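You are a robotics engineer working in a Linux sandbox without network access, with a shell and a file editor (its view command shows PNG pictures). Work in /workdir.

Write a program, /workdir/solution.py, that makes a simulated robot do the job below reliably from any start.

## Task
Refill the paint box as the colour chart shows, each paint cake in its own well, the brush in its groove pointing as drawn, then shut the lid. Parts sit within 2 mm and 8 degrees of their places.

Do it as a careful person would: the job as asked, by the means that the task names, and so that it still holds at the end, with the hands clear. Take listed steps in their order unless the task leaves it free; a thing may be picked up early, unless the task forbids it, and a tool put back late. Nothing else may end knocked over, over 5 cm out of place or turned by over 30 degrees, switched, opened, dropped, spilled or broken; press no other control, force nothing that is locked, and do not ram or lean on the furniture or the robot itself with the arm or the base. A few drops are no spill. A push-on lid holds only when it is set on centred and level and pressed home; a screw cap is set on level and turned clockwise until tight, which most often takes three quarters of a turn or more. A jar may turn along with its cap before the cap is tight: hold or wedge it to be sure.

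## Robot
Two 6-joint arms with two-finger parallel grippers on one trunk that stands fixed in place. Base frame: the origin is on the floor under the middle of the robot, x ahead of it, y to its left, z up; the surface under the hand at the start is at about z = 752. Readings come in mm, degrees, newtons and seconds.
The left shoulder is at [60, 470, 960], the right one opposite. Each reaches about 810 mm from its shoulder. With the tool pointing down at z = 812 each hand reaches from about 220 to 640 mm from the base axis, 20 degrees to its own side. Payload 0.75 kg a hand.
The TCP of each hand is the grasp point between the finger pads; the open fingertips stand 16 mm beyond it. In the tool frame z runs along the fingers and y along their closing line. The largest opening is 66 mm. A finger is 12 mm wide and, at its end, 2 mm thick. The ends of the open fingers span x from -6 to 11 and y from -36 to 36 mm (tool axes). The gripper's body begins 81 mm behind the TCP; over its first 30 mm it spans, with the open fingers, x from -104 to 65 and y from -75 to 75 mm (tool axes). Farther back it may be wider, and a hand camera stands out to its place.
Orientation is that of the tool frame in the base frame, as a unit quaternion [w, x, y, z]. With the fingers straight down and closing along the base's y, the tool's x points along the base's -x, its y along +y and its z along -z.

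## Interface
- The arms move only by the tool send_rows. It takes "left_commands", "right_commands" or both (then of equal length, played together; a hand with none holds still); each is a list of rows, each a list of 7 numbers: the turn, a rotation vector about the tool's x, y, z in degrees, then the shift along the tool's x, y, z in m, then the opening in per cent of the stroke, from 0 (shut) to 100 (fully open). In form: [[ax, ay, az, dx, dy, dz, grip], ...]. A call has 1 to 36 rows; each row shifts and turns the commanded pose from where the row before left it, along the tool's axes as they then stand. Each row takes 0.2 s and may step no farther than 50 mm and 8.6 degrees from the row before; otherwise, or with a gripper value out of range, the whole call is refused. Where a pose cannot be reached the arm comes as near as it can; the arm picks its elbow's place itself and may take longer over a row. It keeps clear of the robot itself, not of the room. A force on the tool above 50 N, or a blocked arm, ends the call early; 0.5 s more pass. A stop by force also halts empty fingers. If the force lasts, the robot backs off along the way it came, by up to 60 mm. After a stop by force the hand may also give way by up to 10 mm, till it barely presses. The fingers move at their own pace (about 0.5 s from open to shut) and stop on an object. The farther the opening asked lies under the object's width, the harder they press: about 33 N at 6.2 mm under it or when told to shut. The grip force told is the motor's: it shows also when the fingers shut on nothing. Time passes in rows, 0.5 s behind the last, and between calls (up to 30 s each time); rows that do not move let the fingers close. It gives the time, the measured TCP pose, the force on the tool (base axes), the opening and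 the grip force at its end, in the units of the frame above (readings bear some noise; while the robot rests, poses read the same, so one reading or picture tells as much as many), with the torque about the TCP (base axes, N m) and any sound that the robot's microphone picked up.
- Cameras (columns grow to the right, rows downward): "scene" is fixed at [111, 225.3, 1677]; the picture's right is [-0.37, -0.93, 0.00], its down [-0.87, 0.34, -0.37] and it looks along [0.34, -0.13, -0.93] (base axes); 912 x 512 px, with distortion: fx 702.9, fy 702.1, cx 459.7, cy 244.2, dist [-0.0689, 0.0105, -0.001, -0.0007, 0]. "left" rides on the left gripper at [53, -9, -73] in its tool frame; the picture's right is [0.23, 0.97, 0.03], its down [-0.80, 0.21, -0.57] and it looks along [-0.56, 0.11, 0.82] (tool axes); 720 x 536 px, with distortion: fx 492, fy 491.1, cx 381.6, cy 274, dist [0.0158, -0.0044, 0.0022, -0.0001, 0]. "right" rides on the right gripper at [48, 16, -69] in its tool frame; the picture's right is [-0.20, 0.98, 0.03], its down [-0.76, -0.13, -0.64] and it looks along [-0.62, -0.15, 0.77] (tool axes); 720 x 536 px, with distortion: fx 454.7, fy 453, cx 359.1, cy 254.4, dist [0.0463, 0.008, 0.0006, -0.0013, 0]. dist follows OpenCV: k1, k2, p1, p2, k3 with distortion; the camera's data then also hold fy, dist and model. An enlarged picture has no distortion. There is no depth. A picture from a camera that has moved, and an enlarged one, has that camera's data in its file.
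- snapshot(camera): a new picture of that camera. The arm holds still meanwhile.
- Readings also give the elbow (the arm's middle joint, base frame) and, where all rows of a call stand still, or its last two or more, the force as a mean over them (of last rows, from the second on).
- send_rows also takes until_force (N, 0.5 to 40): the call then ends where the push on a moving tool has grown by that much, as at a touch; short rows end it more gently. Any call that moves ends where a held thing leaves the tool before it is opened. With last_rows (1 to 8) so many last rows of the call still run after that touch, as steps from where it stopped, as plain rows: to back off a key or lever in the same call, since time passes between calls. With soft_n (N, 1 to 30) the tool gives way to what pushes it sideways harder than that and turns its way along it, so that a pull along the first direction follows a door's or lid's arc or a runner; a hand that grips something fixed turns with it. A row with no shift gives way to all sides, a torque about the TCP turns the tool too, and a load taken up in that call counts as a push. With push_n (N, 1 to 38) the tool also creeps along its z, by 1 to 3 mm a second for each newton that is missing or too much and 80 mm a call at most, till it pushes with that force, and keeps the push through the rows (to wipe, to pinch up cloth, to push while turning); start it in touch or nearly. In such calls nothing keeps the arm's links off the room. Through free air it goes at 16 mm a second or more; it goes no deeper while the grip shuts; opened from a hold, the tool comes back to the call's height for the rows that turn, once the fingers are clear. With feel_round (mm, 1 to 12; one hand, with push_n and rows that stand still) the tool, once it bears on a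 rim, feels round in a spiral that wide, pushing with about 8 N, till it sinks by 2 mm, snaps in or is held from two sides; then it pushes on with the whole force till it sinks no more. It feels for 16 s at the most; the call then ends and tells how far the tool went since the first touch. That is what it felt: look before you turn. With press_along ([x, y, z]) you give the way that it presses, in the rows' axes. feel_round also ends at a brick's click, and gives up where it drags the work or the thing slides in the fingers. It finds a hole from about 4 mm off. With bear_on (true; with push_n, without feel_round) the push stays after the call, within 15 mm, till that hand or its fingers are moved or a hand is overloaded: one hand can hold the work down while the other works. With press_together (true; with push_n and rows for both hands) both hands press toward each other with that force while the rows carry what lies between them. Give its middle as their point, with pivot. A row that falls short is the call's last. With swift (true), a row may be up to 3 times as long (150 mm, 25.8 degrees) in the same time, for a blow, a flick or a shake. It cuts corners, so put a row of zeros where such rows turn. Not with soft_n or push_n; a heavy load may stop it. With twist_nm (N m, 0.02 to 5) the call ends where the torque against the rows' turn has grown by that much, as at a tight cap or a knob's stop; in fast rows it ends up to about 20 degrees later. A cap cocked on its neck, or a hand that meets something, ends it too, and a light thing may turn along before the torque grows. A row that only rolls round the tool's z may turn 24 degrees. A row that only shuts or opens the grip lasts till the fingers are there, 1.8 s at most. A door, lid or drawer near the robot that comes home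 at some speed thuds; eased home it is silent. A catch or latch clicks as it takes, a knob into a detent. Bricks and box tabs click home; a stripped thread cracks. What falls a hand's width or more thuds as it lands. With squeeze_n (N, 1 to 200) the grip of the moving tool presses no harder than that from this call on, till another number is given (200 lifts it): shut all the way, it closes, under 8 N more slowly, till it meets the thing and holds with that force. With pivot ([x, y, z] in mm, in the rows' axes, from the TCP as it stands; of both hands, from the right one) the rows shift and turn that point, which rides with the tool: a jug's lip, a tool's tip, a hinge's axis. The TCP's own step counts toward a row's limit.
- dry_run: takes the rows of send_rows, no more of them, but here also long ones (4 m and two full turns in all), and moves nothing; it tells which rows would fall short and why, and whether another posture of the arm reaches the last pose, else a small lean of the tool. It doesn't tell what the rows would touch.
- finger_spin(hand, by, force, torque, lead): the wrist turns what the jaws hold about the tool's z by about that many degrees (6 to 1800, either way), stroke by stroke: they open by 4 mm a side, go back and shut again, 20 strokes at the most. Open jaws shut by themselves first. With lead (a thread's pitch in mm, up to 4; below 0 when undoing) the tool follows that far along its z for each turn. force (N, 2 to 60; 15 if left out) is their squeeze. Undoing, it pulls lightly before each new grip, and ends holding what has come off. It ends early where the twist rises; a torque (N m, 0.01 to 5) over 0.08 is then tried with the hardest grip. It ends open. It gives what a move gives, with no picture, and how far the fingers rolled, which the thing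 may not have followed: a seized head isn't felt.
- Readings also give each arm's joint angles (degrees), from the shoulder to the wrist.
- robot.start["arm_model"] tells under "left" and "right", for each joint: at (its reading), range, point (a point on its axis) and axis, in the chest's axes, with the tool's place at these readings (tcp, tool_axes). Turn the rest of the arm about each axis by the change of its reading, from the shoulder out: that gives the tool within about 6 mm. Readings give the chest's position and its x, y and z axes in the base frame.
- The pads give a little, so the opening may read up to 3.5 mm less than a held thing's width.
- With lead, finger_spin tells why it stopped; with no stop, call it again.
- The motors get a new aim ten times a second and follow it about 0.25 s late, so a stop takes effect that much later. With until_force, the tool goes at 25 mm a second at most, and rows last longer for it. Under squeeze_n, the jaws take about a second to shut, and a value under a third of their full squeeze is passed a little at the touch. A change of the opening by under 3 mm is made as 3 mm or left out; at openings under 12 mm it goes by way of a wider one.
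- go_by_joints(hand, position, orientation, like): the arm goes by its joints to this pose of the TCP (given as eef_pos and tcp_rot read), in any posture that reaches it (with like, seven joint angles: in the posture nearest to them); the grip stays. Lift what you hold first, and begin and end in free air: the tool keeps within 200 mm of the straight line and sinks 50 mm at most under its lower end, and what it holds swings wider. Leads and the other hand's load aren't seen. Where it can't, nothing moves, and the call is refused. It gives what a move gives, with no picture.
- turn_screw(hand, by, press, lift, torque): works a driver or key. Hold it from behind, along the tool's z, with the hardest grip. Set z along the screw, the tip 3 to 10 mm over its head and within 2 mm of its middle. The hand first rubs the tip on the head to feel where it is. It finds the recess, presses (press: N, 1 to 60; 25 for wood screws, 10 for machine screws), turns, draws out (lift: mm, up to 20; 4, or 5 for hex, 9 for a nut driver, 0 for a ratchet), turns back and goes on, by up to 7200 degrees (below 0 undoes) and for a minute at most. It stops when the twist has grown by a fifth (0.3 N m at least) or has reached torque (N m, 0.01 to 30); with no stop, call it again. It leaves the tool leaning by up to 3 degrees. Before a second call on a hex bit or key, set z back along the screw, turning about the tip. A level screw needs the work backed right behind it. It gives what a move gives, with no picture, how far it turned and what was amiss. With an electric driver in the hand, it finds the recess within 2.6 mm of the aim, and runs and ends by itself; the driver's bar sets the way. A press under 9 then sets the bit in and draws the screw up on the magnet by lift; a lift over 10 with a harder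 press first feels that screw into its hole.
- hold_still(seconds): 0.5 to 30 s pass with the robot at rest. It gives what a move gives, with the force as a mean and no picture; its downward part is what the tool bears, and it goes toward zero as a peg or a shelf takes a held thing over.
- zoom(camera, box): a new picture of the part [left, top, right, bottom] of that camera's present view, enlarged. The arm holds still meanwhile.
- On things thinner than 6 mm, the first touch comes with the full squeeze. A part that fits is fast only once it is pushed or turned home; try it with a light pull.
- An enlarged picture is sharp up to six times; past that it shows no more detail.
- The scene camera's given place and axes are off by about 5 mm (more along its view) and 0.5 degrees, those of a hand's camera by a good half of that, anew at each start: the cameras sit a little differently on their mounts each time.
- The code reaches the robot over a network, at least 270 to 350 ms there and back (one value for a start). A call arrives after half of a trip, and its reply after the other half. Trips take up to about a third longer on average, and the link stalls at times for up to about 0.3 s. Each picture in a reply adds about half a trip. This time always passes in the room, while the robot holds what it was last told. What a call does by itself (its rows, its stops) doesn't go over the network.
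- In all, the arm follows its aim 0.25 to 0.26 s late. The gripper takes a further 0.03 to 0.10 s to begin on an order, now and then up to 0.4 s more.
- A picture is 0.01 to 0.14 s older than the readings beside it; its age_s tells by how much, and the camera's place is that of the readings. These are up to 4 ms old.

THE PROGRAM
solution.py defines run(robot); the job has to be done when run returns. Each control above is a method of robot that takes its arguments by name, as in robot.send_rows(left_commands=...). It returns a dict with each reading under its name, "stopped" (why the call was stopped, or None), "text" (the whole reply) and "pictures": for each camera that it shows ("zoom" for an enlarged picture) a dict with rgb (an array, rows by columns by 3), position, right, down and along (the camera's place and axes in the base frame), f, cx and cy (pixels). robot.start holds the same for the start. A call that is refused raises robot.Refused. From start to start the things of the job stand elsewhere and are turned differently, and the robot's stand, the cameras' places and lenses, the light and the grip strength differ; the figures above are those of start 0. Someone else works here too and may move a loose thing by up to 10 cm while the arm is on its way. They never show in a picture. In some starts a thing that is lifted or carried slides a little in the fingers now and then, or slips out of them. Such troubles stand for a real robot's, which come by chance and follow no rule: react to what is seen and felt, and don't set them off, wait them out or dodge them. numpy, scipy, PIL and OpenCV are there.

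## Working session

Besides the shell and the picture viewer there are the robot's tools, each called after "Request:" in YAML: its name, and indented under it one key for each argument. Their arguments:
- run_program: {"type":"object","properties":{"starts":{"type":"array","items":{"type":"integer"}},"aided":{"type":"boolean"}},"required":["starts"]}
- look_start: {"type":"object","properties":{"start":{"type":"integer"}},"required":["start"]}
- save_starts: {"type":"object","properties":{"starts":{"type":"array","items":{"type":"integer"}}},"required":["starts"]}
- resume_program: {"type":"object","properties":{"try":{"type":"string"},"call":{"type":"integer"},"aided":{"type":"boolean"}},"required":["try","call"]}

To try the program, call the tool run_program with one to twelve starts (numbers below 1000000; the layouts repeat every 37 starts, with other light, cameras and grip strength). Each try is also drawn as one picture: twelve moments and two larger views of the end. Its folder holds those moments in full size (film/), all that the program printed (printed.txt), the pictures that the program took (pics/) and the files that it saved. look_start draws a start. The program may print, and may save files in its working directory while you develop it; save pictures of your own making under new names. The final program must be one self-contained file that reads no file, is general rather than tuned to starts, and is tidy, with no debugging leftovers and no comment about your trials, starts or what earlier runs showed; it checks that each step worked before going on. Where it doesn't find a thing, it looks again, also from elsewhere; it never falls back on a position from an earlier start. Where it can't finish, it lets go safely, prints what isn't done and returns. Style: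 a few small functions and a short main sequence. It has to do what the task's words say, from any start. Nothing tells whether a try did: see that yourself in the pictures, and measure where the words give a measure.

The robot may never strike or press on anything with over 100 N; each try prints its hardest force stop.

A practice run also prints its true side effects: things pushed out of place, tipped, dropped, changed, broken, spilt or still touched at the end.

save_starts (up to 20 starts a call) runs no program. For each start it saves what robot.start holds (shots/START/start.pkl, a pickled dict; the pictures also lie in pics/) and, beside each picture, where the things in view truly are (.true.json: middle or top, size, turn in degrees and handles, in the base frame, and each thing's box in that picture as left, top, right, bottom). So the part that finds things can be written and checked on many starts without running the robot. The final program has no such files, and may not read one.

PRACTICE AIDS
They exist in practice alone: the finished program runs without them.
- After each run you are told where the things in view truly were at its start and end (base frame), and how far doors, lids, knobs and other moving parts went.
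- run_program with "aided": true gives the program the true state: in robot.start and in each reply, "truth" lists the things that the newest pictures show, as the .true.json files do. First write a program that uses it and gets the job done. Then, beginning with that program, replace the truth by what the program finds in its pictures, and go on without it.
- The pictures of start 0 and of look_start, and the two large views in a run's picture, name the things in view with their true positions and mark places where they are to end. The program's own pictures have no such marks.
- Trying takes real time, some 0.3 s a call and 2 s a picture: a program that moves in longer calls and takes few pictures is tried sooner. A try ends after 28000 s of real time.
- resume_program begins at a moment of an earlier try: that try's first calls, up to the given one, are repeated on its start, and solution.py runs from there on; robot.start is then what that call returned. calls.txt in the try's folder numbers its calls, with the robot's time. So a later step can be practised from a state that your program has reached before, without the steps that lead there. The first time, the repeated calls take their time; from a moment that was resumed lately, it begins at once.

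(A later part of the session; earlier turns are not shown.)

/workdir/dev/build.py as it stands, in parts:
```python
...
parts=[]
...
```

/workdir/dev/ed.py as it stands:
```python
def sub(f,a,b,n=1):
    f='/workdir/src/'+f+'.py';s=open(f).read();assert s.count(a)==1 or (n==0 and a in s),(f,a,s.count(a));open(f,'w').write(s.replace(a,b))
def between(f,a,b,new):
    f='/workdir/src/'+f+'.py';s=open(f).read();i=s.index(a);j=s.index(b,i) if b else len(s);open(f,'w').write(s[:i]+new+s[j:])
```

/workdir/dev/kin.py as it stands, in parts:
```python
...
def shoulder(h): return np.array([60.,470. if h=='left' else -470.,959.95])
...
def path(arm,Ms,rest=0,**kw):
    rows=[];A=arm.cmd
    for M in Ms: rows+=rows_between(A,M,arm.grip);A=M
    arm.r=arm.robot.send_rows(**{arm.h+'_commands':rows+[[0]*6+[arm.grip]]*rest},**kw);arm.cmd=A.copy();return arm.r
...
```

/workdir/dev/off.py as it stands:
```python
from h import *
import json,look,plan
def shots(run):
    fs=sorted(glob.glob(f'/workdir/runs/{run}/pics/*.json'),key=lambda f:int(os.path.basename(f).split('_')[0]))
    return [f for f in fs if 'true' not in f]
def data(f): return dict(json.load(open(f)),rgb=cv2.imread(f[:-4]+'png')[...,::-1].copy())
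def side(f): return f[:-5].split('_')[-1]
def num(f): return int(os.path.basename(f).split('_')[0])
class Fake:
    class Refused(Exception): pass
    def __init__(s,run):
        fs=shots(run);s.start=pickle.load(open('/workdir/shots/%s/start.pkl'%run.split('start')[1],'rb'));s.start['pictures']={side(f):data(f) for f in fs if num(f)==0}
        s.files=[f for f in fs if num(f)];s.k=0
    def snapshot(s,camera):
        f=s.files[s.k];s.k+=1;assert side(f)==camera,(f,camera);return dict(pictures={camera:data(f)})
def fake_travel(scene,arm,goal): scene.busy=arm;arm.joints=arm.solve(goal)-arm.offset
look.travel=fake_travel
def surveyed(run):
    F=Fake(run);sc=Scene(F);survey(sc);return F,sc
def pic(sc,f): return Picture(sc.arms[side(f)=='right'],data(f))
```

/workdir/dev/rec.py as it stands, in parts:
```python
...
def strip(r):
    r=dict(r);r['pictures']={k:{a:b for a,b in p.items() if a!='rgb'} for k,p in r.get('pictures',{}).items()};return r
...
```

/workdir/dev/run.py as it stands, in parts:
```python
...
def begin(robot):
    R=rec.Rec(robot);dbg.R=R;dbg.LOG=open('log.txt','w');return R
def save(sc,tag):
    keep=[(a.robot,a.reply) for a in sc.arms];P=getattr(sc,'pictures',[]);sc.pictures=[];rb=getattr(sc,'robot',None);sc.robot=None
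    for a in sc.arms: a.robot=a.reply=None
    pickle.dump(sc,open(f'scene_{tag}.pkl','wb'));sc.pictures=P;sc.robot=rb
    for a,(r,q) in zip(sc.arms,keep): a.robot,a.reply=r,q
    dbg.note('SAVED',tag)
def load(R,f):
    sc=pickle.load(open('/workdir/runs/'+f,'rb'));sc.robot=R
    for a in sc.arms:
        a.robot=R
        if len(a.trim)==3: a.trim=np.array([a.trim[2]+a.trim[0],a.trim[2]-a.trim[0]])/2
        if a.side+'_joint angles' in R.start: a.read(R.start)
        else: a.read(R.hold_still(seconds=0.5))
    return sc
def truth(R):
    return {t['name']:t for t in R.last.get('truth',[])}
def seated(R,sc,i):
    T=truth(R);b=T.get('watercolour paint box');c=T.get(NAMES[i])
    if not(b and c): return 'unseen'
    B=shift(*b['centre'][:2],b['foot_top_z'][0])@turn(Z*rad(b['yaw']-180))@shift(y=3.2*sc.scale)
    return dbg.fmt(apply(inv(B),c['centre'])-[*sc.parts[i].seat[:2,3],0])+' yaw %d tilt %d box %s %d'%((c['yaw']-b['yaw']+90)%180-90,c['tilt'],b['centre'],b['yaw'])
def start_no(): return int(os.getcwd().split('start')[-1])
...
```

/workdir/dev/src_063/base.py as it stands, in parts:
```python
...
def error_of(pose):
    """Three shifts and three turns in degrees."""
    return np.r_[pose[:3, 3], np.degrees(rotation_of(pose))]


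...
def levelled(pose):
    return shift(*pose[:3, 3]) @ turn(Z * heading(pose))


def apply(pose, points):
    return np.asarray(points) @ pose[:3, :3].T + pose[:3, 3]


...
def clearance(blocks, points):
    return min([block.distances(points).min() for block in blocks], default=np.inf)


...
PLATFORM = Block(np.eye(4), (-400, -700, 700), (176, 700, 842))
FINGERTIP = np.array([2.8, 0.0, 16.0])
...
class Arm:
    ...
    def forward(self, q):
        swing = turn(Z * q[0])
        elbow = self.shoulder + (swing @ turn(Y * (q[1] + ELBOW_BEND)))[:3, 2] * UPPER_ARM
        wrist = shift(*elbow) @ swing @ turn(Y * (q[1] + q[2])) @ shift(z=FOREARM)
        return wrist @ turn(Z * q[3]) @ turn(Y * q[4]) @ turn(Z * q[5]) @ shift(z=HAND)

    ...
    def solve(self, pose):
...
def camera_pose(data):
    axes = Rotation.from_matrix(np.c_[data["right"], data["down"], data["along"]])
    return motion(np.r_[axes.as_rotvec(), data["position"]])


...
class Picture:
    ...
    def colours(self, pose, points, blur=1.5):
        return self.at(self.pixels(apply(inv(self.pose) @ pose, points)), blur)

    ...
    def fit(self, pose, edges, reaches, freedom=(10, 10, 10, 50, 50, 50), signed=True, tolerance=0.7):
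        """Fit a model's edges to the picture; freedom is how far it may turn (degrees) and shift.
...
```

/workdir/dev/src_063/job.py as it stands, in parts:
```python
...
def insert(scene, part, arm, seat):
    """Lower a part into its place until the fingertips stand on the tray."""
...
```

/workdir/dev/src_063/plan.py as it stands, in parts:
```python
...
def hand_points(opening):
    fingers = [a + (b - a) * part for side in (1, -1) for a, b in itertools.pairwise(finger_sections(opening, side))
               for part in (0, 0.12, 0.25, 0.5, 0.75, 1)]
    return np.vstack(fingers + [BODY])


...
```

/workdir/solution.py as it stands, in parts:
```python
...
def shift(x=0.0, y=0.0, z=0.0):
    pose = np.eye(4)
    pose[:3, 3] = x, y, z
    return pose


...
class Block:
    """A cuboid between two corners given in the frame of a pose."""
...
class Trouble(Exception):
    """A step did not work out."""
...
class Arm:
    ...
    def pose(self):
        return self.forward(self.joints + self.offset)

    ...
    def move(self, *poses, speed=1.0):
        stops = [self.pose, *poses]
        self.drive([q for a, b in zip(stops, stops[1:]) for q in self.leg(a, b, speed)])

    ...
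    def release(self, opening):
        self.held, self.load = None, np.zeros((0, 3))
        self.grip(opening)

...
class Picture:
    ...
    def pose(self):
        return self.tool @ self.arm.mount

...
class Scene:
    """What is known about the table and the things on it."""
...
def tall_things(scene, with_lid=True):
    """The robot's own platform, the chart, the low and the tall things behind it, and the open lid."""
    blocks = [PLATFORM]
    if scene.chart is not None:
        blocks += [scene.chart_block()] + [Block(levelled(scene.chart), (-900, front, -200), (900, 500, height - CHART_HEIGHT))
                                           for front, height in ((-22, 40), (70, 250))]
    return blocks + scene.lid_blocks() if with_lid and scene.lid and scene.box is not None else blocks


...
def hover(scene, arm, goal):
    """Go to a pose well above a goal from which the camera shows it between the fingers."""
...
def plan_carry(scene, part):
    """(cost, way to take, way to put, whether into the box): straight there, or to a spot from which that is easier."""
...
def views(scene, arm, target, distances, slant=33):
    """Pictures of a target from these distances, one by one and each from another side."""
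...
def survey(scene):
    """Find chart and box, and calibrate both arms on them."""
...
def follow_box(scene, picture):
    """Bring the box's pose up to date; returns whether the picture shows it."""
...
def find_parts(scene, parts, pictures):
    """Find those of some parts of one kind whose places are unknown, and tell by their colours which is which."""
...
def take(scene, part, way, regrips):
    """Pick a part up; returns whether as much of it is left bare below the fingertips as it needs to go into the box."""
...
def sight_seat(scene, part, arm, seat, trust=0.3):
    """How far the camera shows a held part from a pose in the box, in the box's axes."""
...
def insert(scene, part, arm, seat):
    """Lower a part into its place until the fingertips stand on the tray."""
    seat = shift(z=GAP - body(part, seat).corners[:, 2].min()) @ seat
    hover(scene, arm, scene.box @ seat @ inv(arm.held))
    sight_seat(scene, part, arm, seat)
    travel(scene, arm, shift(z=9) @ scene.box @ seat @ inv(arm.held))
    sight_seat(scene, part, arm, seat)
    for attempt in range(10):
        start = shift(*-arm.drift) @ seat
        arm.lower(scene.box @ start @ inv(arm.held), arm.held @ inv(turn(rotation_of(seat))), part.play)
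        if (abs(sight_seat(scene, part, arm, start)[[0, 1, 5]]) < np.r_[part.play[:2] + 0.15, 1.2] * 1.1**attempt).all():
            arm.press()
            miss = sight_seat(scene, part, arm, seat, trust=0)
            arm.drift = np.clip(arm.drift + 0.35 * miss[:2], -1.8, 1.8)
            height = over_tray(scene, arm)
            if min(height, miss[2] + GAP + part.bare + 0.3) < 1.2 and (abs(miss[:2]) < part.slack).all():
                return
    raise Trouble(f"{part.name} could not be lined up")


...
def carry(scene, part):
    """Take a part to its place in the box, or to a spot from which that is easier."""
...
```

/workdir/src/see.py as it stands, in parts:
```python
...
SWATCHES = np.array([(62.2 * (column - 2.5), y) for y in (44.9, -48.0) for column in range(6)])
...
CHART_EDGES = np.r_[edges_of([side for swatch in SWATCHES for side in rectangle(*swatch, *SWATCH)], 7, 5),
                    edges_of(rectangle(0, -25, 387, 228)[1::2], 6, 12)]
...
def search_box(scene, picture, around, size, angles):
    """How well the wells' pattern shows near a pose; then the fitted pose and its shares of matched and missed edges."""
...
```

Request:
run_program:
  starts: [474,476,477,478,479,480,481,483,484,485,486,487]

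```text
start 474: the program ran to its end; ended at 1157 s after 612 calls; force stops 0; side effects: none; picture: runs/063_start474/film.png
truly, at the start (base frame, mm): watercolour paint box middle [298.0, 182.0, 764.0], turned 66.0 degrees; light green paint cake middle [277.0, -103.0, 759.0], turned -137.0 degrees; white paint cake middle [418.0, -142.0, 759.0], turned -12.0 degrees; dark green paint cake middle [334.0, -111.0, 759.0], turned 0.0 degrees; yellow paint cake middle [379.0, 72.0, 759.0], turned 170.0 degrees; ochre paint cake middle [308.0, -36.0, 759.0], turned 47.0 degrees; scarlet paint cake middle [373.0, 10.0, 759.0], turned 176.0 degrees; light brown paint cake middle [387.0, -78.0, 759.0], turned -136.0 degrees; crimson paint cake middle [262.0, 23.0, 759.0], turned -15.0 degrees; dark brown paint cake middle [250.0, -30.0, 759.0], turned -85.0 degrees; bright blue paint cake middle [369.0, -35.0, 759.0], turned -74.0 degrees; black paint cake middle [331.0, 1.0, 759.0], turned -9.0 degrees; dark blue paint cake middle [292.0, 7.0, 759.0], turned 159.0 degrees; pocket paintbrush middle [278.0, 352.0, 757.0], turned 64.0 degrees; paint box lid middle [365.0, 153.0, 809.0], turned to 122.0 degrees (shut 0.0, open 122.0); colour chart middle [495.0, 198.0, 890.0], turned -89.0 degrees
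truly, at the end (base frame, mm): watercolour paint box middle [294.0, 167.0, 764.0], turned 67.0 degrees; rinsing bowl middle [531.0, -440.0, 787.0], turned -101.0 degrees; pencil middle [540.0, 478.0, 760.0], turned 5.0 degrees; bauble card middle [514.0, 594.0, 756.0], turned -85.0 degrees; colour chart middle [495.0, 198.0, 890.0], turned -89.0 degrees; paint box lid middle [292.0, 168.0, 777.0], turned to -0.0 degrees (shut 0.0, open 122.0); sponge middle [543.0, -275.0, 773.0]; plain gift card middle [473.0, 712.0, 756.0], turned -105.0 degrees; rubber stamp middle [635.0, 592.0, 793.0], turned -96.0 degrees; measuring jug middle [702.0, -424.0, 827.0], turned -7.0 degrees
truly, parts that move: paint box lid turns from 0 (shut) to 122 (open) degrees: 122 at the start, -0 to 122 on the way, -0 at the end

start 476: the program ran to its end; ended at 1511 s after 784 calls; force stops 0; side effects: none; picture: runs/063_start476/film.png
truly, at the start (base frame, mm): watercolour paint box middle [402.0, 169.0, 769.0], turned -167.0 degrees; light green paint cake middle [460.0, -122.0, 764.0], turned 175.0 degrees; white paint cake middle [485.0, -176.0, 764.0], turned -94.0 degrees; dark green paint cake middle [406.0, -159.0, 764.0], turned -61.0 degrees; yellow paint cake middle [407.0, -110.0, 764.0], turned -156.0 degrees; ochre paint cake middle [385.0, -212.0, 764.0], turned -151.0 degrees; scarlet paint cake middle [331.0, -193.0, 764.0], turned 66.0 degrees; light brown paint cake middle [330.0, 9.0, 764.0], turned -78.0 degrees; crimson paint cake middle [300.0, -81.0, 764.0], turned 167.0 degrees; dark brown paint cake middle [349.0, -129.0, 764.0], turned -127.0 degrees; bright blue paint cake middle [422.0, -217.0, 764.0], turned 165.0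 degrees; black paint cake middle [410.0, -4.0, 764.0], turned -97.0 degrees; dark blue paint cake middle [404.0, -56.0, 764.0], turned -95.0 degrees; pocket paintbrush middle [370.0, 339.0, 762.0], turned -50.0 degrees; paint box lid middle [385.0, 243.0, 816.0], turned to 122.0 degrees (shut 0.0, open 122.0); colour chart middle [583.0, 115.0, 895.0], turned -92.0 degrees
truly, at the end (base frame, mm): watercolour paint box middle [401.0, 164.0, 769.0], turned -167.0 degrees; rinsing bowl middle [550.0, -508.0, 789.0], turned -63.0 degrees; bauble card middle [607.0, 521.0, 761.0], turned -102.0 degrees; paint box lid middle [402.0, 162.0, 782.0], turned to -0.0 degrees (shut 0.0, open 122.0); plain gift card middle [598.0, 640.0, 761.0], turned -104.0 degrees; felt pen middle [645.0, 358.0, 767.0], turned -94.0 degrees; pencil middle [666.0, 387.0, 765.0], turned 1.0 degrees; measuring jug middle [709.0, -506.0, 832.0], turned 30.0 degrees
truly, parts that move: paint box lid turns from 0 (shut) to 122 (open) degrees: 122 at the start, -0 to 122 on the way, -0 at the end
Trying again: paint cake 6 could not be lined up

start 477: the program ran to its end; ended at 1798 s after 877 calls; force stops 0; side effects: none; picture: runs/063_start477/film.png
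truly, at the start (base frame, mm): watercolour paint box middle [369.0, 64.0, 763.0], turned -76.0 degrees; light green paint cake middle [367.0, -107.0, 757.0], turned -14.0 degrees; white paint cake middle [275.0, -49.0, 757.0], turned -70.0 degrees; dark green paint cake middle [302.0, -296.0, 757.0], turned 143.0 degrees; yellow paint cake middle [248.0, -151.0, 757.0], turned 75.0 degrees; ochre paint cake middle [269.0, -104.0, 757.0], turned -133.0 degrees; scarlet paint cake middle [365.0, -233.0, 757.0], turned 13.0 degrees; light brown paint cake middle [235.0, -238.0, 757.0], turned -70.0 degrees; crimson paint cake middle [359.0, -164.0, 757.0], turned -30.0 degrees; dark brown paint cake middle [338.0, -245.0, 757.0], turned -168.0 degrees; bright blue paint cake middle [260.0, -283.0, 757.0], turned 45.0 degrees; black paint cake middle [286.0, -201.0, 757.0], turned -64.0 degrees; dark blue paint cake middle [405.0, -235.0, 757.0], turned 89.0 degrees; pocket paintbrush middle [383.0, 294.0, 756.0], turned 22.0 degrees; paint box lid middle [292.0, 44.0, 812.0], turned to 122.0 degrees (shut 0.0, open 122.0); colour chart middle [548.0, -8.0, 889.0], turned -103.0 degrees
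truly, at the end (base frame, mm): watercolour paint box middle [381.0, 58.0, 763.0], turned -77.0 degrees; sponge middle [492.0, -477.0, 771.0]; rinsing bowl middle [462.0, -640.0, 782.0], turned -94.0 degrees; round paintbrush middle [665.0, -521.0, 849.0], turned -144.0 degrees; fine paintbrush middle [667.0, -490.0, 842.0], turned 85.0 degrees; bauble card middle [629.0, 384.0, 754.0], turned -158.0 degrees; thick wash brush middle [689.0, -505.0, 852.0], turned -26.0 degrees; measuring jug middle [634.0, -666.0, 826.0], turned 22.0 degrees; brush jar middle [671.0, -504.0, 808.0], turned -161.0 degrees; flowered water mug middle [640.0, -322.0, 806.0], turned -122.0 degrees
truly, parts that move: paint box lid turns from 0 (shut) to 122 (open) degrees: 122 at the start, -0 to 122 on the way, -0 at the end
Trying again: paint cake 9 is not where it was

start 478: the program ran to its end; ended at 6256 s after 3009 calls; force stops 0; side effects: none; picture: runs/063_start478/film.png
truly, at the start (base frame, mm): watercolour paint box middle [363.0, 311.0, 761.0], turned 89.0 degrees; light green paint cake middle [391.0, 100.0, 756.0], turned 55.0 degrees; white paint cake middle [379.0, 177.0, 756.0], turned -98.0 degrees; dark green paint cake middle [435.0, 189.0, 756.0], turned 19.0 degrees; yellow paint cake middle [365.0, 9.0, 756.0], turned -124.0 degrees; ochre paint cake middle [463.0, 101.0, 756.0], turned 74.0 degrees; scarlet paint cake middle [287.0, 163.0, 756.0], turned 111.0 degrees; light brown paint cake middle [402.0, -33.0, 756.0], turned 171.0 degrees; crimson paint cake middle [415.0, 39.0, 756.0], turned -161.0 degrees; dark brown paint cake middle [503.0, 71.0, 756.0], turned -52.0 degrees; bright blue paint cake middle [350.0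, 142.0, 756.0], turned 94.0 degrees; black paint cake middle [358.0, -56.0, 756.0], turned -30.0 degrees; dark blue paint cake middle [305.0, 75.0, 756.0], turned -135.0 degrees; pocket paintbrush middle [253.0, 471.0, 755.0], turned 138.0 degrees; colour chart middle [538.0, 339.0, 888.0], turned -80.0 degrees; paint box lid middle [436.0, 311.0, 808.0], turned to 122.0 degrees (shut 0.0, open 122.0)
truly, at the end (base frame, mm): watercolour paint box middle [373.0, 299.0, 761.0], turned 86.0 degrees; light green paint cake middle [246.0, 406.0, 756.0], turned -90.0 degrees; white paint cake middle [396.0, 348.0, 764.0], turned 86.0 degrees; dark green paint cake middle [394.0, 326.0, 766.0], turned 172.0 degrees; yellow paint cake middle [298.0, 341.0, 756.0], turned -120.0 degrees; ochre paint cake middle [362.0, 330.0, 764.0], turned 86.0 degrees; scarlet paint cake middle [393.0, 308.0, 764.0], turned 86.0 degrees; light brown paint cake middle [360.0, 290.0, 764.0], turned -94.0 degrees; crimson paint cake middle [392.0, 288.0, 764.0], turned -94.0 degrees; dark brown paint cake middle [359.0, 270.0, 764.0], turned -94.0 degrees; bright blue paint cake middle [391.0, 268.0, 764.0], turned 86.0 degrees; black paint cake middle [358.0, 250.0, 764.0], turned 86.0 degrees; dark blue paint cake middle [390.0, 248.0, 764.0], turned -94.0 degrees; pocket paintbrush middle [339.0, 302.0, 767.0], turned 86.0 degrees; paint box lid middle [447.0, 294.0, 808.0], turned to 122.0 degrees (shut 0.0, open 122.0); colour chart middle [563.0, 341.0, 888.0], turned -75.0 degrees
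truly, parts that move: paint box lid turns from 0 (shut) to 122 (open) degrees: 122 at the start, 119.8 to 122 on the way, 122 at the end
Trying again: the left arm was stopped: stopped in row 22 (left hand): the held thing left the tool; the commanded pose is now the measured one
Trying again: paint cake 3 could not be lined up
Trying again: paint cake 3 could not be lined up
Trying again: paint cake 7 could not be lined up
Trying again: the fingers did not get down beside paint cake 7
Trying again: paint cake 6 could not be lined up
Trying again: paint cake 6 could not be lined up
Trying again: paint cake 4 could not be lined up
Trying again: the paint box has moved
Trying again: the paint box has moved
Trying again: paint cake 2 could not be lined up
Trying again: paint cake 2 could not be lined up
Trying again: paint cake 7 is not where it was
Trying again: the fingers did not get down beside paint cake 7
Trying again: paint cake 2 could not be lined up
Trying again: paint cake 2 could not be lined up
Trying again: the fingers did not get down beside paint cake 7
Trying again: the fingers did not get down beside paint cake 7
Trying again: the paint box has moved
Trying again: paint cake 2 could not be lined up
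Trying again: the fingers did not get down beside paint cake 7
Trying again: the fingers did not get down beside paint cake 7
Trying again: the paint box has moved
Trying again: the paint box has moved
Trying again: the fingers did not get down beside paint cake 7
Trying again: the fingers did not get down beside paint cake 7
Trying again: the paint box has moved
Trying again: paint cake 2 could not be lined up
Trying again: the fingers did not get down beside paint cake 7
Trying again: the fingers did not get down beside paint cake 7
Not done: the lid stays open without paint cake 2, paint cake 7, paint cake 8

start 479: the program ran to its end; ended at 1395 s after 730 calls; force stops 0; side effects: none; picture: runs/063_start479/film.png
truly, at the start (base frame, mm): watercolour paint box middle [389.0, 74.0, 759.0], turned 75.0 degrees; light green paint cake middle [355.0, -278.0, 754.0], turned 59.0 degrees; white paint cake middle [315.0, -58.0, 754.0], turned 135.0 degrees; dark green paint cake middle [260.0, -230.0, 754.0], turned -116.0 degrees; yellow paint cake middle [379.0, -157.0, 754.0], turned -163.0 degrees; scarlet paint cake middle [343.0, -84.0, 754.0], turned 103.0 degrees; light brown paint cake middle [316.0, -151.0, 754.0], turned -146.0 degrees; crimson paint cake middle [334.0, -210.0, 754.0], turned -66.0 degrees; dark brown paint cake middle [395.0, -74.0, 754.0], turned -132.0 degrees; bright blue paint cake middle [275.0, -101.0, 754.0], turned 52.0 degrees; black paint cake middle [279.0, -186.0, 754.0], turned -120.0 degrees; dark blue paint cake middle [297.0, -241.0, 754.0], turned -3.0 degrees; pocket paintbrush middle [448.0, 289.0, 753.0], turned -3.0 degrees; paint box lid middle [461.0, 55.0, 806.0], turned to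 122.0 degrees (shut 0.0, open 122.0); colour chart middle [562.0, 6.0, 886.0], turned -103.0 degrees; sponge middle [517.0, -433.0, 768.0]
truly, at the end (base frame, mm): watercolour paint box middle [395.0, 53.0, 759.0], turned 76.0 degrees; rinsing bowl middle [479.0, -610.0, 781.0], turned -122.0 degrees; sponge middle [517.0, -433.0, 768.0]; fine paintbrush middle [672.0, -498.0, 839.0], turned -158.0 degrees; round paintbrush middle [699.0, -485.0, 844.0], turned -35.0 degrees; bauble card middle [645.0, 380.0, 751.0], turned -103.0 degrees
truly, parts that move: paint box lid turns from 0 (shut) to 122 (open) degrees: 122 at the start, -0 to 122 on the way, -0 at the end

start 480: the program ran to its end; ended at 1103 s after 584 calls; force stops 0; side effects: none; picture: runs/063_start480/film.png
truly, at the start (base frame, mm): watercolour paint box middle [384.0, 234.0, 749.0], turned 148.0 degrees; light green paint cake middle [321.0, 11.0, 744.0], turned -92.0 degrees; white paint cake middle [334.0, 49.0, 744.0], turned 1.0 degrees; dark green paint cake middle [390.0, 62.0, 744.0], turned 178.0 degrees; yellow paint cake middle [342.0, -68.0, 744.0], turned 44.0 degrees; ochre paint cake middle [385.0, -93.0, 744.0], turned -171.0 degrees; scarlet paint cake middle [445.0, -34.0, 744.0], turned -130.0 degrees; light brown paint cake middle [295.0, 50.0, 744.0], turned -162.0 degrees; crimson paint cake middle [364.0, -28.0, 744.0], turned -167.0 degrees; dark brown paint cake middle [307.0, -50.0, 744.0], turned -2.0 degrees; bright blue paint cake middle [431.0, -83.0, 744.0], turned 88.0 degrees; black paint cake middle [388.0, 23.0, 744.0], turned 105.0 degrees; dark blue paint cake middle [439.0, 42.0, 744.0], turned 153.0 degrees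; pocket paintbrush middle [336.0, 371.0, 743.0], turned 146.0 degrees; paint box lid middle [421.0, 294.0, 793.0], turned to 122.0 degrees (shut 0.0, open 122.0); colour chart middle [579.0, 174.0, 876.0], turned -93.0 degrees
truly, at the end (base frame, mm): watercolour paint box middle [394.0, 226.0, 749.0], turned 147.0 degrees; rinsing bowl middle [521.0, -406.0, 769.0], turned -76.0 degrees; paint box lid middle [393.0, 224.0, 762.0], turned to -0.0 degrees (shut 0.0, open 122.0); sponge middle [561.0, -273.0, 758.0]; bauble card middle [609.0, 568.0, 741.0], turned -108.0 degrees; felt pen middle [645.0, 416.0, 748.0], turned -95.0 degrees; colour chart middle [579.0, 174.0, 876.0], turned -93.0 degrees
truly, parts that move: paint box lid turns from 0 (shut) to 122 (open) degrees: 122 at the start, -0 to 122 on the way, -0 at the end

start 481: the program ran to its end; ended at 1470 s after 767 calls; force stops 0; side effects: none; picture: runs/063_start481/film.png
truly, at the start (base frame, mm): watercolour paint box middle [426.0, 161.0, 760.0], turned 90.0 degrees; light green paint cake middle [401.0, -178.0, 755.0], turned 24.0 degrees; white paint cake middle [497.0, -190.0, 755.0], turned 103.0 degrees; dark green paint cake middle [459.0, 47.0, 755.0], turned 137.0 degrees; yellow paint cake middle [505.0, -104.0, 755.0], turned -171.0 degrees; ochre paint cake middle [440.0, -68.0, 755.0], turned -35.0 degrees; scarlet paint cake middle [468.0, -31.0, 755.0], turned -170.0 degrees; light brown paint cake middle [560.0, -160.0, 755.0], turned -20.0 degrees; crimson paint cake middle [469.0, -147.0, 755.0], turned -115.0 degrees; dark brown paint cake middle [397.0, 37.0, 755.0], turned 93.0 degrees; bright blue paint cake middle [425.0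, -25.0, 755.0], turned 43.0 degrees; black paint cake middle [394.0, -83.0, 755.0], turned 33.0 degrees; dark blue paint cake middle [560.0, -97.0, 755.0], turned 78.0 degrees; pocket paintbrush middle [435.0, 306.0, 754.0], turned 12.0 degrees; paint box lid middle [499.0, 161.0, 805.0], turned to 122.0 degrees (shut 0.0, open 122.0); colour chart middle [643.0, 163.0, 887.0], turned -88.0 degrees
truly, at the end (base frame, mm): watercolour paint box middle [444.0, 154.0, 760.0], turned 89.0 degrees; paint box lid middle [442.0, 154.0, 773.0], turned to -0.0 degrees (shut 0.0, open 122.0)
truly, parts that move: paint box lid turns from 0 (shut) to 122 (open) degrees: 122 at the start, -0 to 122 on the way, -0 at the end

start 483: the program ran to its end; ended at 1504 s after 772 calls; force stops 0; side effects: none; picture: runs/063_start483/film.png
truly, at the start (base frame, mm): watercolour paint box middle [400.0, 228.0, 761.0], turned 5.0 degrees; light green paint cake middle [477.0, -86.0, 756.0], turned -150.0 degrees; white paint cake middle [453.0, -39.0, 756.0], turned 178.0 degrees; dark green paint cake middle [404.0, -117.0, 756.0], turned 27.0 degrees; yellow paint cake middle [497.0, -6.0, 756.0], turned 7.0 degrees; ochre paint cake middle [502.0, 108.0, 756.0], turned 47.0 degrees; scarlet paint cake middle [384.0, 4.0, 756.0], turned 91.0 degrees; light brown paint cake middle [451.0, 17.0, 756.0], turned -172.0 degrees; crimson paint cake middle [520.0, -87.0, 756.0], turned -180.0 degrees; dark brown paint cake middle [366.0, 105.0, 756.0], turned 167.0 degrees; bright blue paint cake middle [566.0, -18.0, 756.0], turned 1.0 degrees; black paint cake middle [443.0, 76.0, 756.0], turned -155.0 degrees; dark blue paint cake middle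 [381.0, -33.0, 756.0], turned -91.0 degrees; pocket paintbrush middle [403.0, 525.0, 754.0], turned 51.0 degrees; paint box lid middle [407.0, 151.0, 810.0], turned to 122.0 degrees (shut 0.0, open 122.0); colour chart middle [605.0, 263.0, 887.0], turned -82.0 degrees
truly, at the end (base frame, mm): watercolour paint box middle [399.0, 226.0, 761.0], turned 5.0 degrees; paint box lid middle [399.0, 228.0, 775.0], turned to -0.0 degrees (shut 0.0, open 122.0); colour chart middle [605.0, 263.0, 887.0], turned -82.0 degrees; felt pen middle [624.0, 513.0, 759.0], turned -84.0 degrees; bauble card middle [571.0, 644.0, 752.0], turned -85.0 degrees; pencil middle [640.0, 545.0, 756.0], turned 11.0 degrees
truly, parts that move: paint box lid turns from 0 (shut) to 122 (open) degrees: 122 at the start, -0 to 122 on the way, -0 at the end
Trying again: paint cake 9 was not gripped
Trying again: paint cake 10 is not where it was

start 484: the program ran to its end; ended at 1837 s after 912 calls; force stops 0; side effects: cake blue was dropped, not set down; picture: runs/063_start484/film.png
truly, at the start (base frame, mm): watercolour paint box middle [366.0, 128.0, 753.0], turned 79.0 degrees; light green paint cake middle [321.0, -223.0, 748.0], turned -162.0 degrees; white paint cake middle [447.0, -246.0, 748.0], turned 102.0 degrees; dark green paint cake middle [269.0, -159.0, 748.0], turned 60.0 degrees; yellow paint cake middle [459.0, -179.0, 748.0], turned 153.0 degrees; ochre paint cake middle [392.0, -93.0, 748.0], turned -75.0 degrees; scarlet paint cake middle [346.0, -20.0, 748.0], turned -161.0 degrees; light brown paint cake middle [318.0, -158.0, 748.0], turned 134.0 degrees; crimson paint cake middle [403.0, -127.0, 748.0], turned -106.0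 degrees; dark brown paint cake middle [309.0, -111.0, 748.0], turned -163.0 degrees; bright blue paint cake middle [362.0, -244.0, 748.0], turned -114.0 degrees; black paint cake middle [368.0, -141.0, 748.0], turned 40.0 degrees; dark blue paint cake middle [347.0, -67.0, 748.0], turned 13.0 degrees; pocket paintbrush middle [431.0, 294.0, 746.0], turned -20.0 degrees; paint box lid middle [438.0, 114.0, 799.0], turned to 122.0 degrees (shut 0.0, open 122.0); colour chart middle [554.0, 61.0, 879.0], turned -95.0 degrees
truly, at the end (base frame, mm): watercolour paint box middle [368.0, 122.0, 753.0], turned 78.0 degrees; light green paint cake middle [367.0, 174.0, 755.0], turned 78.0 degrees; white paint cake middle [397.0, 167.0, 755.0], turned 78.0 degrees; dark green paint cake middle [361.0, 154.0, 755.0], turned -102.0 degrees; yellow paint cake middle [394.0, 148.0, 755.0], turned -102.0 degrees; ochre paint cake middle [358.0, 135.0, 755.0], turned -102.0 degrees; scarlet paint cake middle [389.0, 128.0, 755.0], turned -101.0 degrees; light brown paint cake middle [354.0, 115.0, 755.0], turned 78.0 degrees; crimson paint cake middle [385.0, 108.0, 755.0], turned -102.0 degrees; dark brown paint cake middle [350.0, 95.0, 755.0], turned -102.0 degrees; bright blue paint cake middle [365.0, 85.0, 763.0], turned 79.0 degrees; black paint cake middle [346.0, 75.0, 755.0], turned 78.0 degrees; dark blue paint cake middle [378.0, 69.0, 755.0], turned 79.0 degrees; pocket paintbrush middle [335.0, 130.0, 758.0], turned 79.0 degrees; rinsing bowl middle [509.0, -526.0, 773.0], turned -66.0 degrees; bauble card middle [560.0, 467.0, 745.0], turned -53.0 degrees
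truly, parts that move: paint box lid turns from 0 (shut) to 122 (open) degrees: 122 at the start, 122 to 122 on the way, 122 at the end
Trying again: paint cake 11 is not where it was
Trying again: the left arm was stopped: stopped in row 5 (left hand): the held thing left the tool; the commanded pose is now the measured one
Not done: the lid stays open without paint cake 5

start 485: the program ran to its end; ended at 1572 s after 775 calls; force stops 0; side effects: none; picture: runs/063_start485/film.png
truly, at the start (base frame, mm): watercolour paint box middle [385.0, 327.0, 751.0], turned -6.0 degrees; light green paint cake middle [472.0, 104.0, 746.0], turned -159.0 degrees; white paint cake middle [500.0, 150.0, 746.0], turned 160.0 degrees; dark green paint cake middle [409.0, 21.0, 746.0], turned -54.0 degrees; yellow paint cake middle [542.0, 31.0, 746.0], turned -174.0 degrees; ochre paint cake middle [352.0, 158.0, 746.0], turned -158.0 degrees; scarlet paint cake middle [428.0, 94.0, 746.0], turned -161.0 degrees; light brown paint cake middle [425.0, -18.0, 746.0], turned 14.0 degrees; crimson paint cake middle [565.0, -49.0, 746.0], turned -180.0 degrees; dark brown paint cake middle [485.0, 33.0, 746.0], turned 61.0 degrees; bright blue paint cake middle [387.0, 119.0, 746.0], turned -22.0 degrees; black paint cake middle [455.0, 160.0, 746.0], turned -2.0 degrees; dark blue paint cake middle [489.0, -13.0, 746.0], turned 83.0 degrees; pocket paintbrush middle [275.0, 528.0, 745.0], turned 129.0 degrees; paint box lid middle [376.0, 254.0, 797.0], turned to 122.0 degrees (shut 0.0, open 122.0); colour chart middle [594.0, 333.0, 878.0], turned -75.0 degrees
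truly, at the end (base frame, mm): watercolour paint box middle [388.0, 326.0, 751.0], turned -7.0 degrees; paint box lid middle [388.0, 329.0, 764.0], turned to -0.0 degrees (shut 0.0, open 122.0); colour chart middle [594.0, 333.0, 878.0], turned -75.0 degrees; felt pen middle [584.0, 583.0, 749.0], turned -77.0 degrees; bauble card middle [492.0, 726.0, 743.0], turned -85.0 degrees; pencil middle [579.0, 638.0, 747.0], turned 15.0 degrees
truly, parts that move: paint box lid turns from 0 (shut) to 122 (open) degrees: 122 at the start, -0 to 122 on the way, -0 at the end
Trying again: paint cake 5 is not where it was
Trying again: paint cake 7 was not gripped

start 486: the program ran to its end; ended at 1639 s after 824 calls; force stops 0; side effects: none; picture: runs/063_start486/film.png
truly, at the start (base frame, mm): watercolour paint box middle [533.0, 167.0, 760.0], turned 91.0 degrees; light green paint cake middle [518.0, -117.0, 755.0], turned 135.0 degrees; white paint cake middle [398.0, -106.0, 755.0], turned -171.0 degrees; dark green paint cake middle [483.0, -51.0, 755.0], turned 26.0 degrees; yellow paint cake middle [389.0, -185.0, 755.0], turned -41.0 degrees; ochre paint cake middle [509.0, -239.0, 755.0], turned -18.0 degrees; scarlet paint cake middle [432.0, -94.0, 755.0], turned 156.0 degrees; light brown paint cake middle [551.0, -55.0, 755.0], turned -153.0 degrees; crimson paint cake middle [541.0, -163.0, 755.0], turned 126.0 degrees; dark brown paint cake middle [470.0, -202.0, 755.0], turned 12.0 degrees; bright blue paint cake middle [420.0, -26.0, 755.0], turned -56.0 degrees; black paint cake middle [428.0, 39.0, 755.0], turned 64.0 degrees; dark blue paint cake middle [461.0, -156.0, 755.0], turned -19.0 degrees; pocket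 paintbrush middle [527.0, 341.0, 754.0], turned 24.0 degrees; paint box lid middle [610.0, 169.0, 808.0], turned to 122.0 degrees (shut 0.0, open 122.0); sponge middle [625.0, -381.0, 768.0]
truly, at the end (base frame, mm): watercolour paint box middle [531.0, 168.0, 760.0], turned 91.0 degrees; rinsing bowl middle [558.0, -553.0, 782.0], turned -152.0 degrees; sponge middle [625.0, -381.0, 768.0]
truly, parts that move: paint box lid turns from 0 (shut) to 122 (open) degrees: 122 at the start, -0 to 122 on the way, -0 at the end
Trying again: paint cake 5 is not where it was

start 487: the program ran to its end; ended at 1365 s after 710 calls; force stops 0; side effects: none; picture: runs/063_start487/film.png
truly, at the start (base frame, mm): watercolour paint box middle [368.0, 187.0, 756.0], turned 70.0 degrees; light green paint cake middle [312.0, -163.0, 750.0], turned -122.0 degrees; white paint cake middle [424.0, -110.0, 750.0], turned -169.0 degrees; dark green paint cake middle [409.0, -170.0, 750.0], turned 129.0 degrees; yellow paint cake middle [297.0, -68.0, 750.0], turned 162.0 degrees; ochre paint cake middle [447.0, -40.0, 750.0], turned 67.0 degrees; scarlet paint cake middle [363.0, -58.0, 750.0], turned 35.0 degrees; light brown paint cake middle [328.0, 7.0, 750.0], turned -80.0 degrees; crimson paint cake middle [469.0, -141.0, 750.0], turned -178.0 degrees; dark brown paint cake middle [455.0, -88.0, 750.0], turned -171.0 degrees; bright blue paint cake middle [322.0, -115.0, 750.0], turned 22.0 degrees; black paint cake middle [396.0, 9.0, 750.0], turned -16.0 degrees; dark blue paint cake middle [439.0, 18.0, 750.0], turned -18.0 degrees; pocket paintbrush middle [313.0, 283.0, 749.0], turned 27.0 degrees; paint box lid middle [441.0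, 162.0, 804.0], turned to 122.0 degrees (shut 0.0, open 122.0); colour chart middle [558.0, 182.0, 882.0], turned -87.0 degrees
truly, at the end (base frame, mm): watercolour paint box middle [370.0, 182.0, 756.0], turned 69.0 degrees; rinsing bowl middle [583.0, -419.0, 777.0], turned -48.0 degrees; paint box lid middle [368.0, 183.0, 769.0], turned to -0.0 degrees (shut 0.0, open 122.0); felt pen middle [597.0, 430.0, 754.0], turned -89.0 degrees; pencil middle [602.0, 484.0, 751.0], turned -10.0 degrees; bauble card middle [581.0, 580.0, 747.0], turned -86.0 degrees; colour chart middle [558.0, 182.0, 882.0], turned -87.0 degrees; rubber stamp middle [650.0, 565.0, 785.0], turned -92.0 degrees; plain gift card middle [551.0, 713.0, 747.0], turned -92.0 degrees
truly, parts that move: paint box lid turns from 0 (shut) to 122 (open) degrees: 122 at the start, -0 to 122 on the way, -0 at the end
Trying again: paint cake 3 is not where it was
```

Request:
save_starts:
  starts: [474,476,477,478,479,480,481,483,484,485,486,487]

```text
shots/474: start.pkl, pics/000_scene.true.json, pics/000_right.true.json, pics/000_left.true.json
shots/476: start.pkl, pics/000_scene.true.json, pics/000_right.true.json, pics/000_left.true.json
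shots/477: start.pkl, pics/000_scene.true.json, pics/000_right.true.json, pics/000_left.true.json
shots/478: start.pkl, pics/000_scene.true.json, pics/000_right.true.json, pics/000_left.true.json
shots/479: start.pkl, pics/000_scene.true.json, pics/000_right.true.json, pics/000_left.true.json
shots/480: start.pkl, pics/000_scene.true.json, pics/000_right.true.json, pics/000_left.true.json
shots/481: start.pkl, pics/000_scene.true.json, pics/000_right.true.json, pics/000_left.true.json
shots/483: start.pkl, pics/000_scene.true.json, pics/000_right.true.json, pics/000_left.true.json
shots/484: start.pkl, pics/000_scene.true.json, pics/000_right.true.json, pics/000_left.true.json
shots/485: start.pkl, pics/000_scene.true.json, pics/000_right.true.json, pics/000_left.true.json
shots/486: start.pkl, pics/000_scene.true.json, pics/000_right.true.json, pics/000_left.true.json
shots/487: start.pkl, pics/000_scene.true.json, pics/000_right.true.json, pics/000_left.true.json
```

```bash
cd /workdir && cat >> dev/off.py <<'E'
def cached(run):
    d='/workdir/runs/'+run
    if not os.path.exists(d+'/surveyed.pkl'):
        F,sc=surveyed(run);sc.pictures=[]
        for a in sc.arms: a.robot=a.reply=None
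        pickle.dump(sc,open(d+'/surveyed.pkl','wb'))
    return pickle.load(open(d+'/surveyed.pkl','rb'))
def call_of(run):
    return dict(zip([num(f) for f in shots(run) if num(f)],[int(l.split()[0]) for l in open(f'/workdir/runs/{run}/calls.txt') if 'snapshot' in l]))
E
cat > t79.py <<'E'
import sys;sys.path.insert(0,'dev')
from off import *
for m in(look,see,base): m.note=lambda *a:None
for run in ('063_start484','063_start478'):
    print([l.strip()[:60] for l in open(f'runs/{run}/calls.txt') if len(l.split())>4])
sc=cached(run);C=call_of(run);c=sc.chart;last=0
for f in shots(run):
    if num(f)<50: continue
    p=pic(sc,f)
    if np.isfinite(p.colours(c,np.c_[SWATCHES,np.zeros(12)])).mean()<.3: continue
    q,m,mi=p.fit(c,CHART_EDGES,(14,8,4,2),(1,1,1,30,30,30))
    if m>.12 and mi<.5*m:
        if norm((q-c)[:2,3])>6: print('last same',last,'now',num(f),C[num(f)],error_of(inv(levelled(sc.chart))@levelled(q)).round());c=q
        last=num(f)
print('last',last)
E
python t79.py
```

```text
[]
[]
last same 1749 now 1988 1911 [ 2.00 13.00  0.00  0.00  0.00  1.00]
last same 2151 now 2364 2283 [ 3.00 24.00  1.00  0.00  0.00  5.00]
last 3006
```

View /workdir/runs/063_start478/film.png

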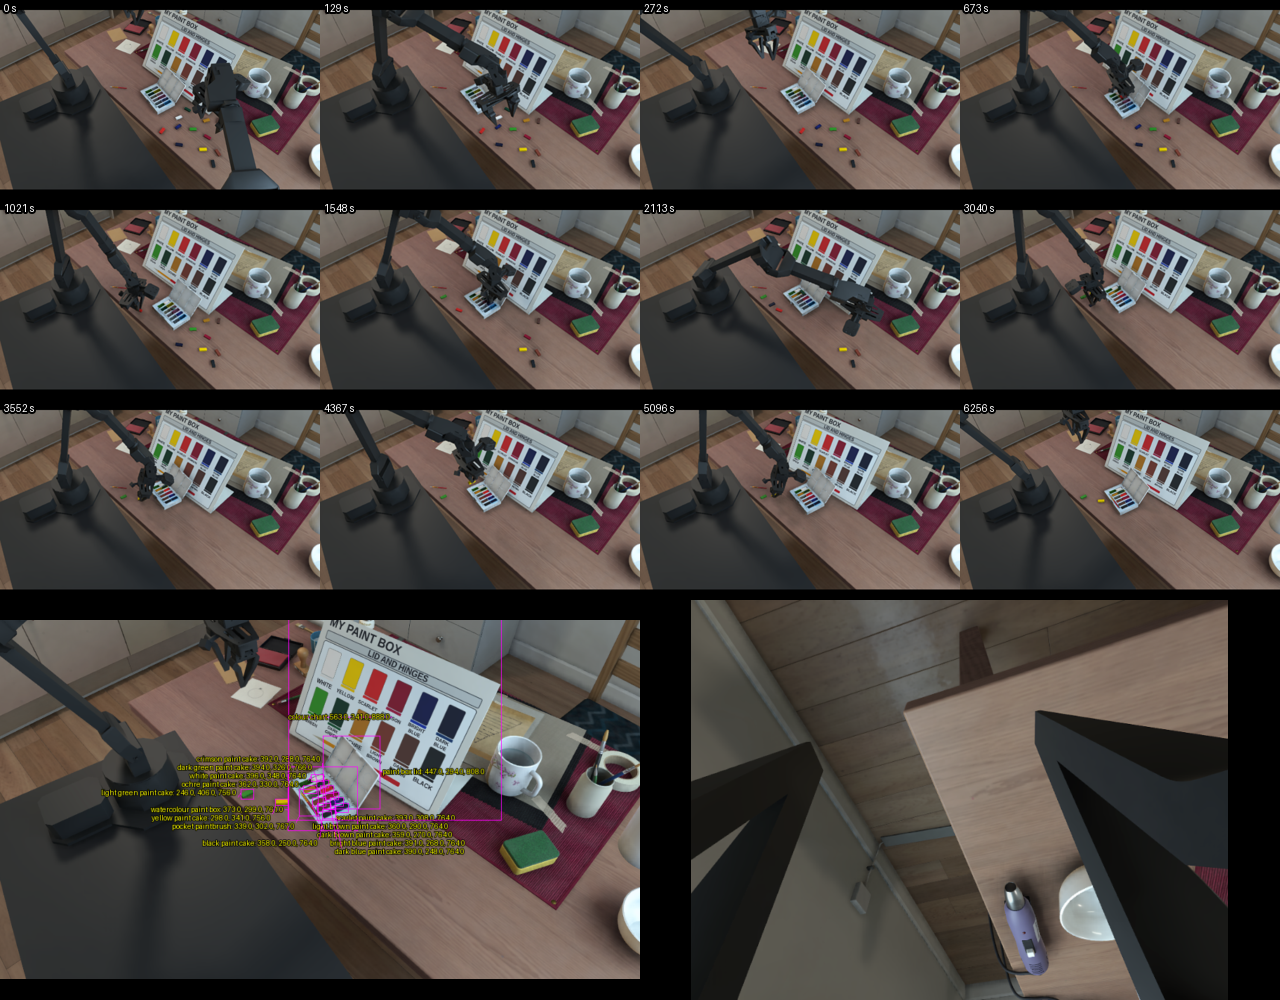

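```bash
cd /workdir && cat > t80.py <<'E'
import sys;sys.path.insert(0,'dev')
from off import *
for m in(look,see,base): m.note=lambda *a:None
run='063_start478';sc=cached(run);C=call_of(run);k=0;ims=[];tr=[]
for f in shots(run):
    if num(f)<50: continue
    d=json.load(open(f));a=sc.arms[side(f)=='right'];T=a.forward(a.solve(camera_pose(d)@inv(a.given_mount))+a.offset);tip=apply(T,FINGERTIP)
    if norm(tip[:2]-(246,406))<25 and tip[2]<sc.table+40:
        k+=1
        if k<4 or k==12:
            P=apply(T,hand_points(25));r=norm(P[:,:2]-a.shoulder[:2],axis=1);print(num(f),(tip-Z*sc.table).round(),'x',T[:3,0],'z',T[:3,2],'q',np.degrees(a.solve(T)).round(),'near base %.0f'%r.min(),P[r.argmin()].round(),'platform %.0f'%clearance([PLATFORM],P))
    if 1749<num(f)<2000 and norm(tip[:2]-sc.box[:2,3])<90:
        p=pic(sc,f);u,b,m,mi=search_box(sc,p,levelled(sc.box),(260,220),(-8,0,8))
        if m>.15: tr.append('%d:%.0f,%.0f'%(num(f),*b[:2,3]))
print(*tr[::2])
E
python t80.py
```

```text
634 [253.00 405.00  39.00] x [ 1.00 -0.00  0.00] z [ 0.00 -0.00 -1.00] q [-19.00  -4.00 151.00  -0.00  32.00 162.00] near base 85 [135.00 431.00 939.00] platform 51
1697 [255.00 406.00  39.00] x [ 1.00 -0.00  0.00] z [ 0.00 -0.00 -1.00] q [-18.00  -3.00 151.00   0.00  32.00 162.00] near base 85 [136.00 432.00 939.00] platform 51
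2050 [254.00 406.00  38.00] x [ 1.00 -0.00 -0.00] z [-0.00 -0.00 -1.00] q [-18.00  -3.00 151.00  -0.00  32.00 162.00] near base 85 [136.00 432.00 939.00] platform 51
1784:378,314 1788:387,313 1798:395,313 1804:397,314 1820:409,312 1828:411,311 1833:412,311 1841:414,311 1854:413,310 1875:412,310 1883:416,310 1888:416,310 1893:416,310 1898:416,310 1907:416,310 1912:417,309 1917:417,309 1925:418,309 1930:418,309 1936:418,308 1942:418,308 1961:383,308
```

```bash
cd /workdir && python - <<'E'
import sys;sys.path.insert(0,'dev')
from ed import *
sub('plan','''    """The robot's own platform, the chart, the low and the tall things behind it, and the open lid."""
    blocks = [PLATFORM]
''','''    """The robot's own platform and shoulders, the chart, the low and the tall things behind it, and the open lid."""
    blocks = [PLATFORM] + [Block(shift(*arm.shoulder), (-88, -80, -120), (88, 80, 50)) for arm in scene.arms]
''')
sub('job','''    sight_seat(scene, part, arm, seat)
    for attempt in range(10):
        start = shift(*-arm.drift) @ seat
''','''    sight_seat(scene, part, arm, seat)
    box = scene.box
    for attempt in range(10):
        if norm((scene.box - box)[:2, 3]) > 7:
            break
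        start = shift(*-arm.drift) @ seat
''')
sub('job','''    raise Trouble(f"{part.name} could not be lined up")''','''    arm.drift = np.zeros(2)
    raise Trouble(f"{part.name} could not be lined up")''')
E
cat > dev/drv_drops.py <<'E'
import sys;sys.path[:0]=['/workdir/src','/workdir/dev']
from run import *
def run(robot):
    R=begin(robot);sc=Scene(R);survey(sc);find_parts(sc,sc.parts[-1:],sc.pictures);find_parts(sc,sc.parts[:-1],sc.pictures);R.hold_still(seconds=.5);save(sc,'found')
    rng=np.random.default_rng(start_no());out=[]
    for col in (0,2,4,1,3,5):
        p=sc.parts[col+6*rng.integers(2)]
        try:
            for _ in range(3):
                if p.pose is None: raise Trouble('none')
                cost,tk,pt,home=plan_carry(sc,p)
                if home and cost<12: break
                carry(sc,p)
            if p.done: continue
            take(sc,p,tk,0);arm=tk.arm;goal=shift(z=2.4)@pt.pose@inv(arm.held);hover(sc,arm,goal)
            k=rng.choice([0,0,.3,.6])
            if k: arm.move(shift(*k*(goal-arm.pose)[:3,3])@arm.pose)
            w=apply(inv(sc.box),(arm.pose@arm.held)[:3,3])-p.seat[:3,3]
            arm.release(arm.width+6);arm.opening=66;p.pose=None;p.last_seen=arm.pose[:3,3];ns=[]
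            for q in views(sc,arm,sc.box[:3,3],(220,)*4): follow_box(sc,q);ns.append(R.n)
            T=truth(R);R.hold_still(seconds=.5);save(sc,str(R.n));out.append((p.well,R.n,ns,T));pickle.dump(out,open('drops.pkl','wb'))
            print(R.n,p.well,np.int32(w),seated(R,sc,p.well).split(' box')[0])
        except Trouble as t: print(t)
E
cp dev/drv_drops.py solution.py
```

```text
(no output)
```

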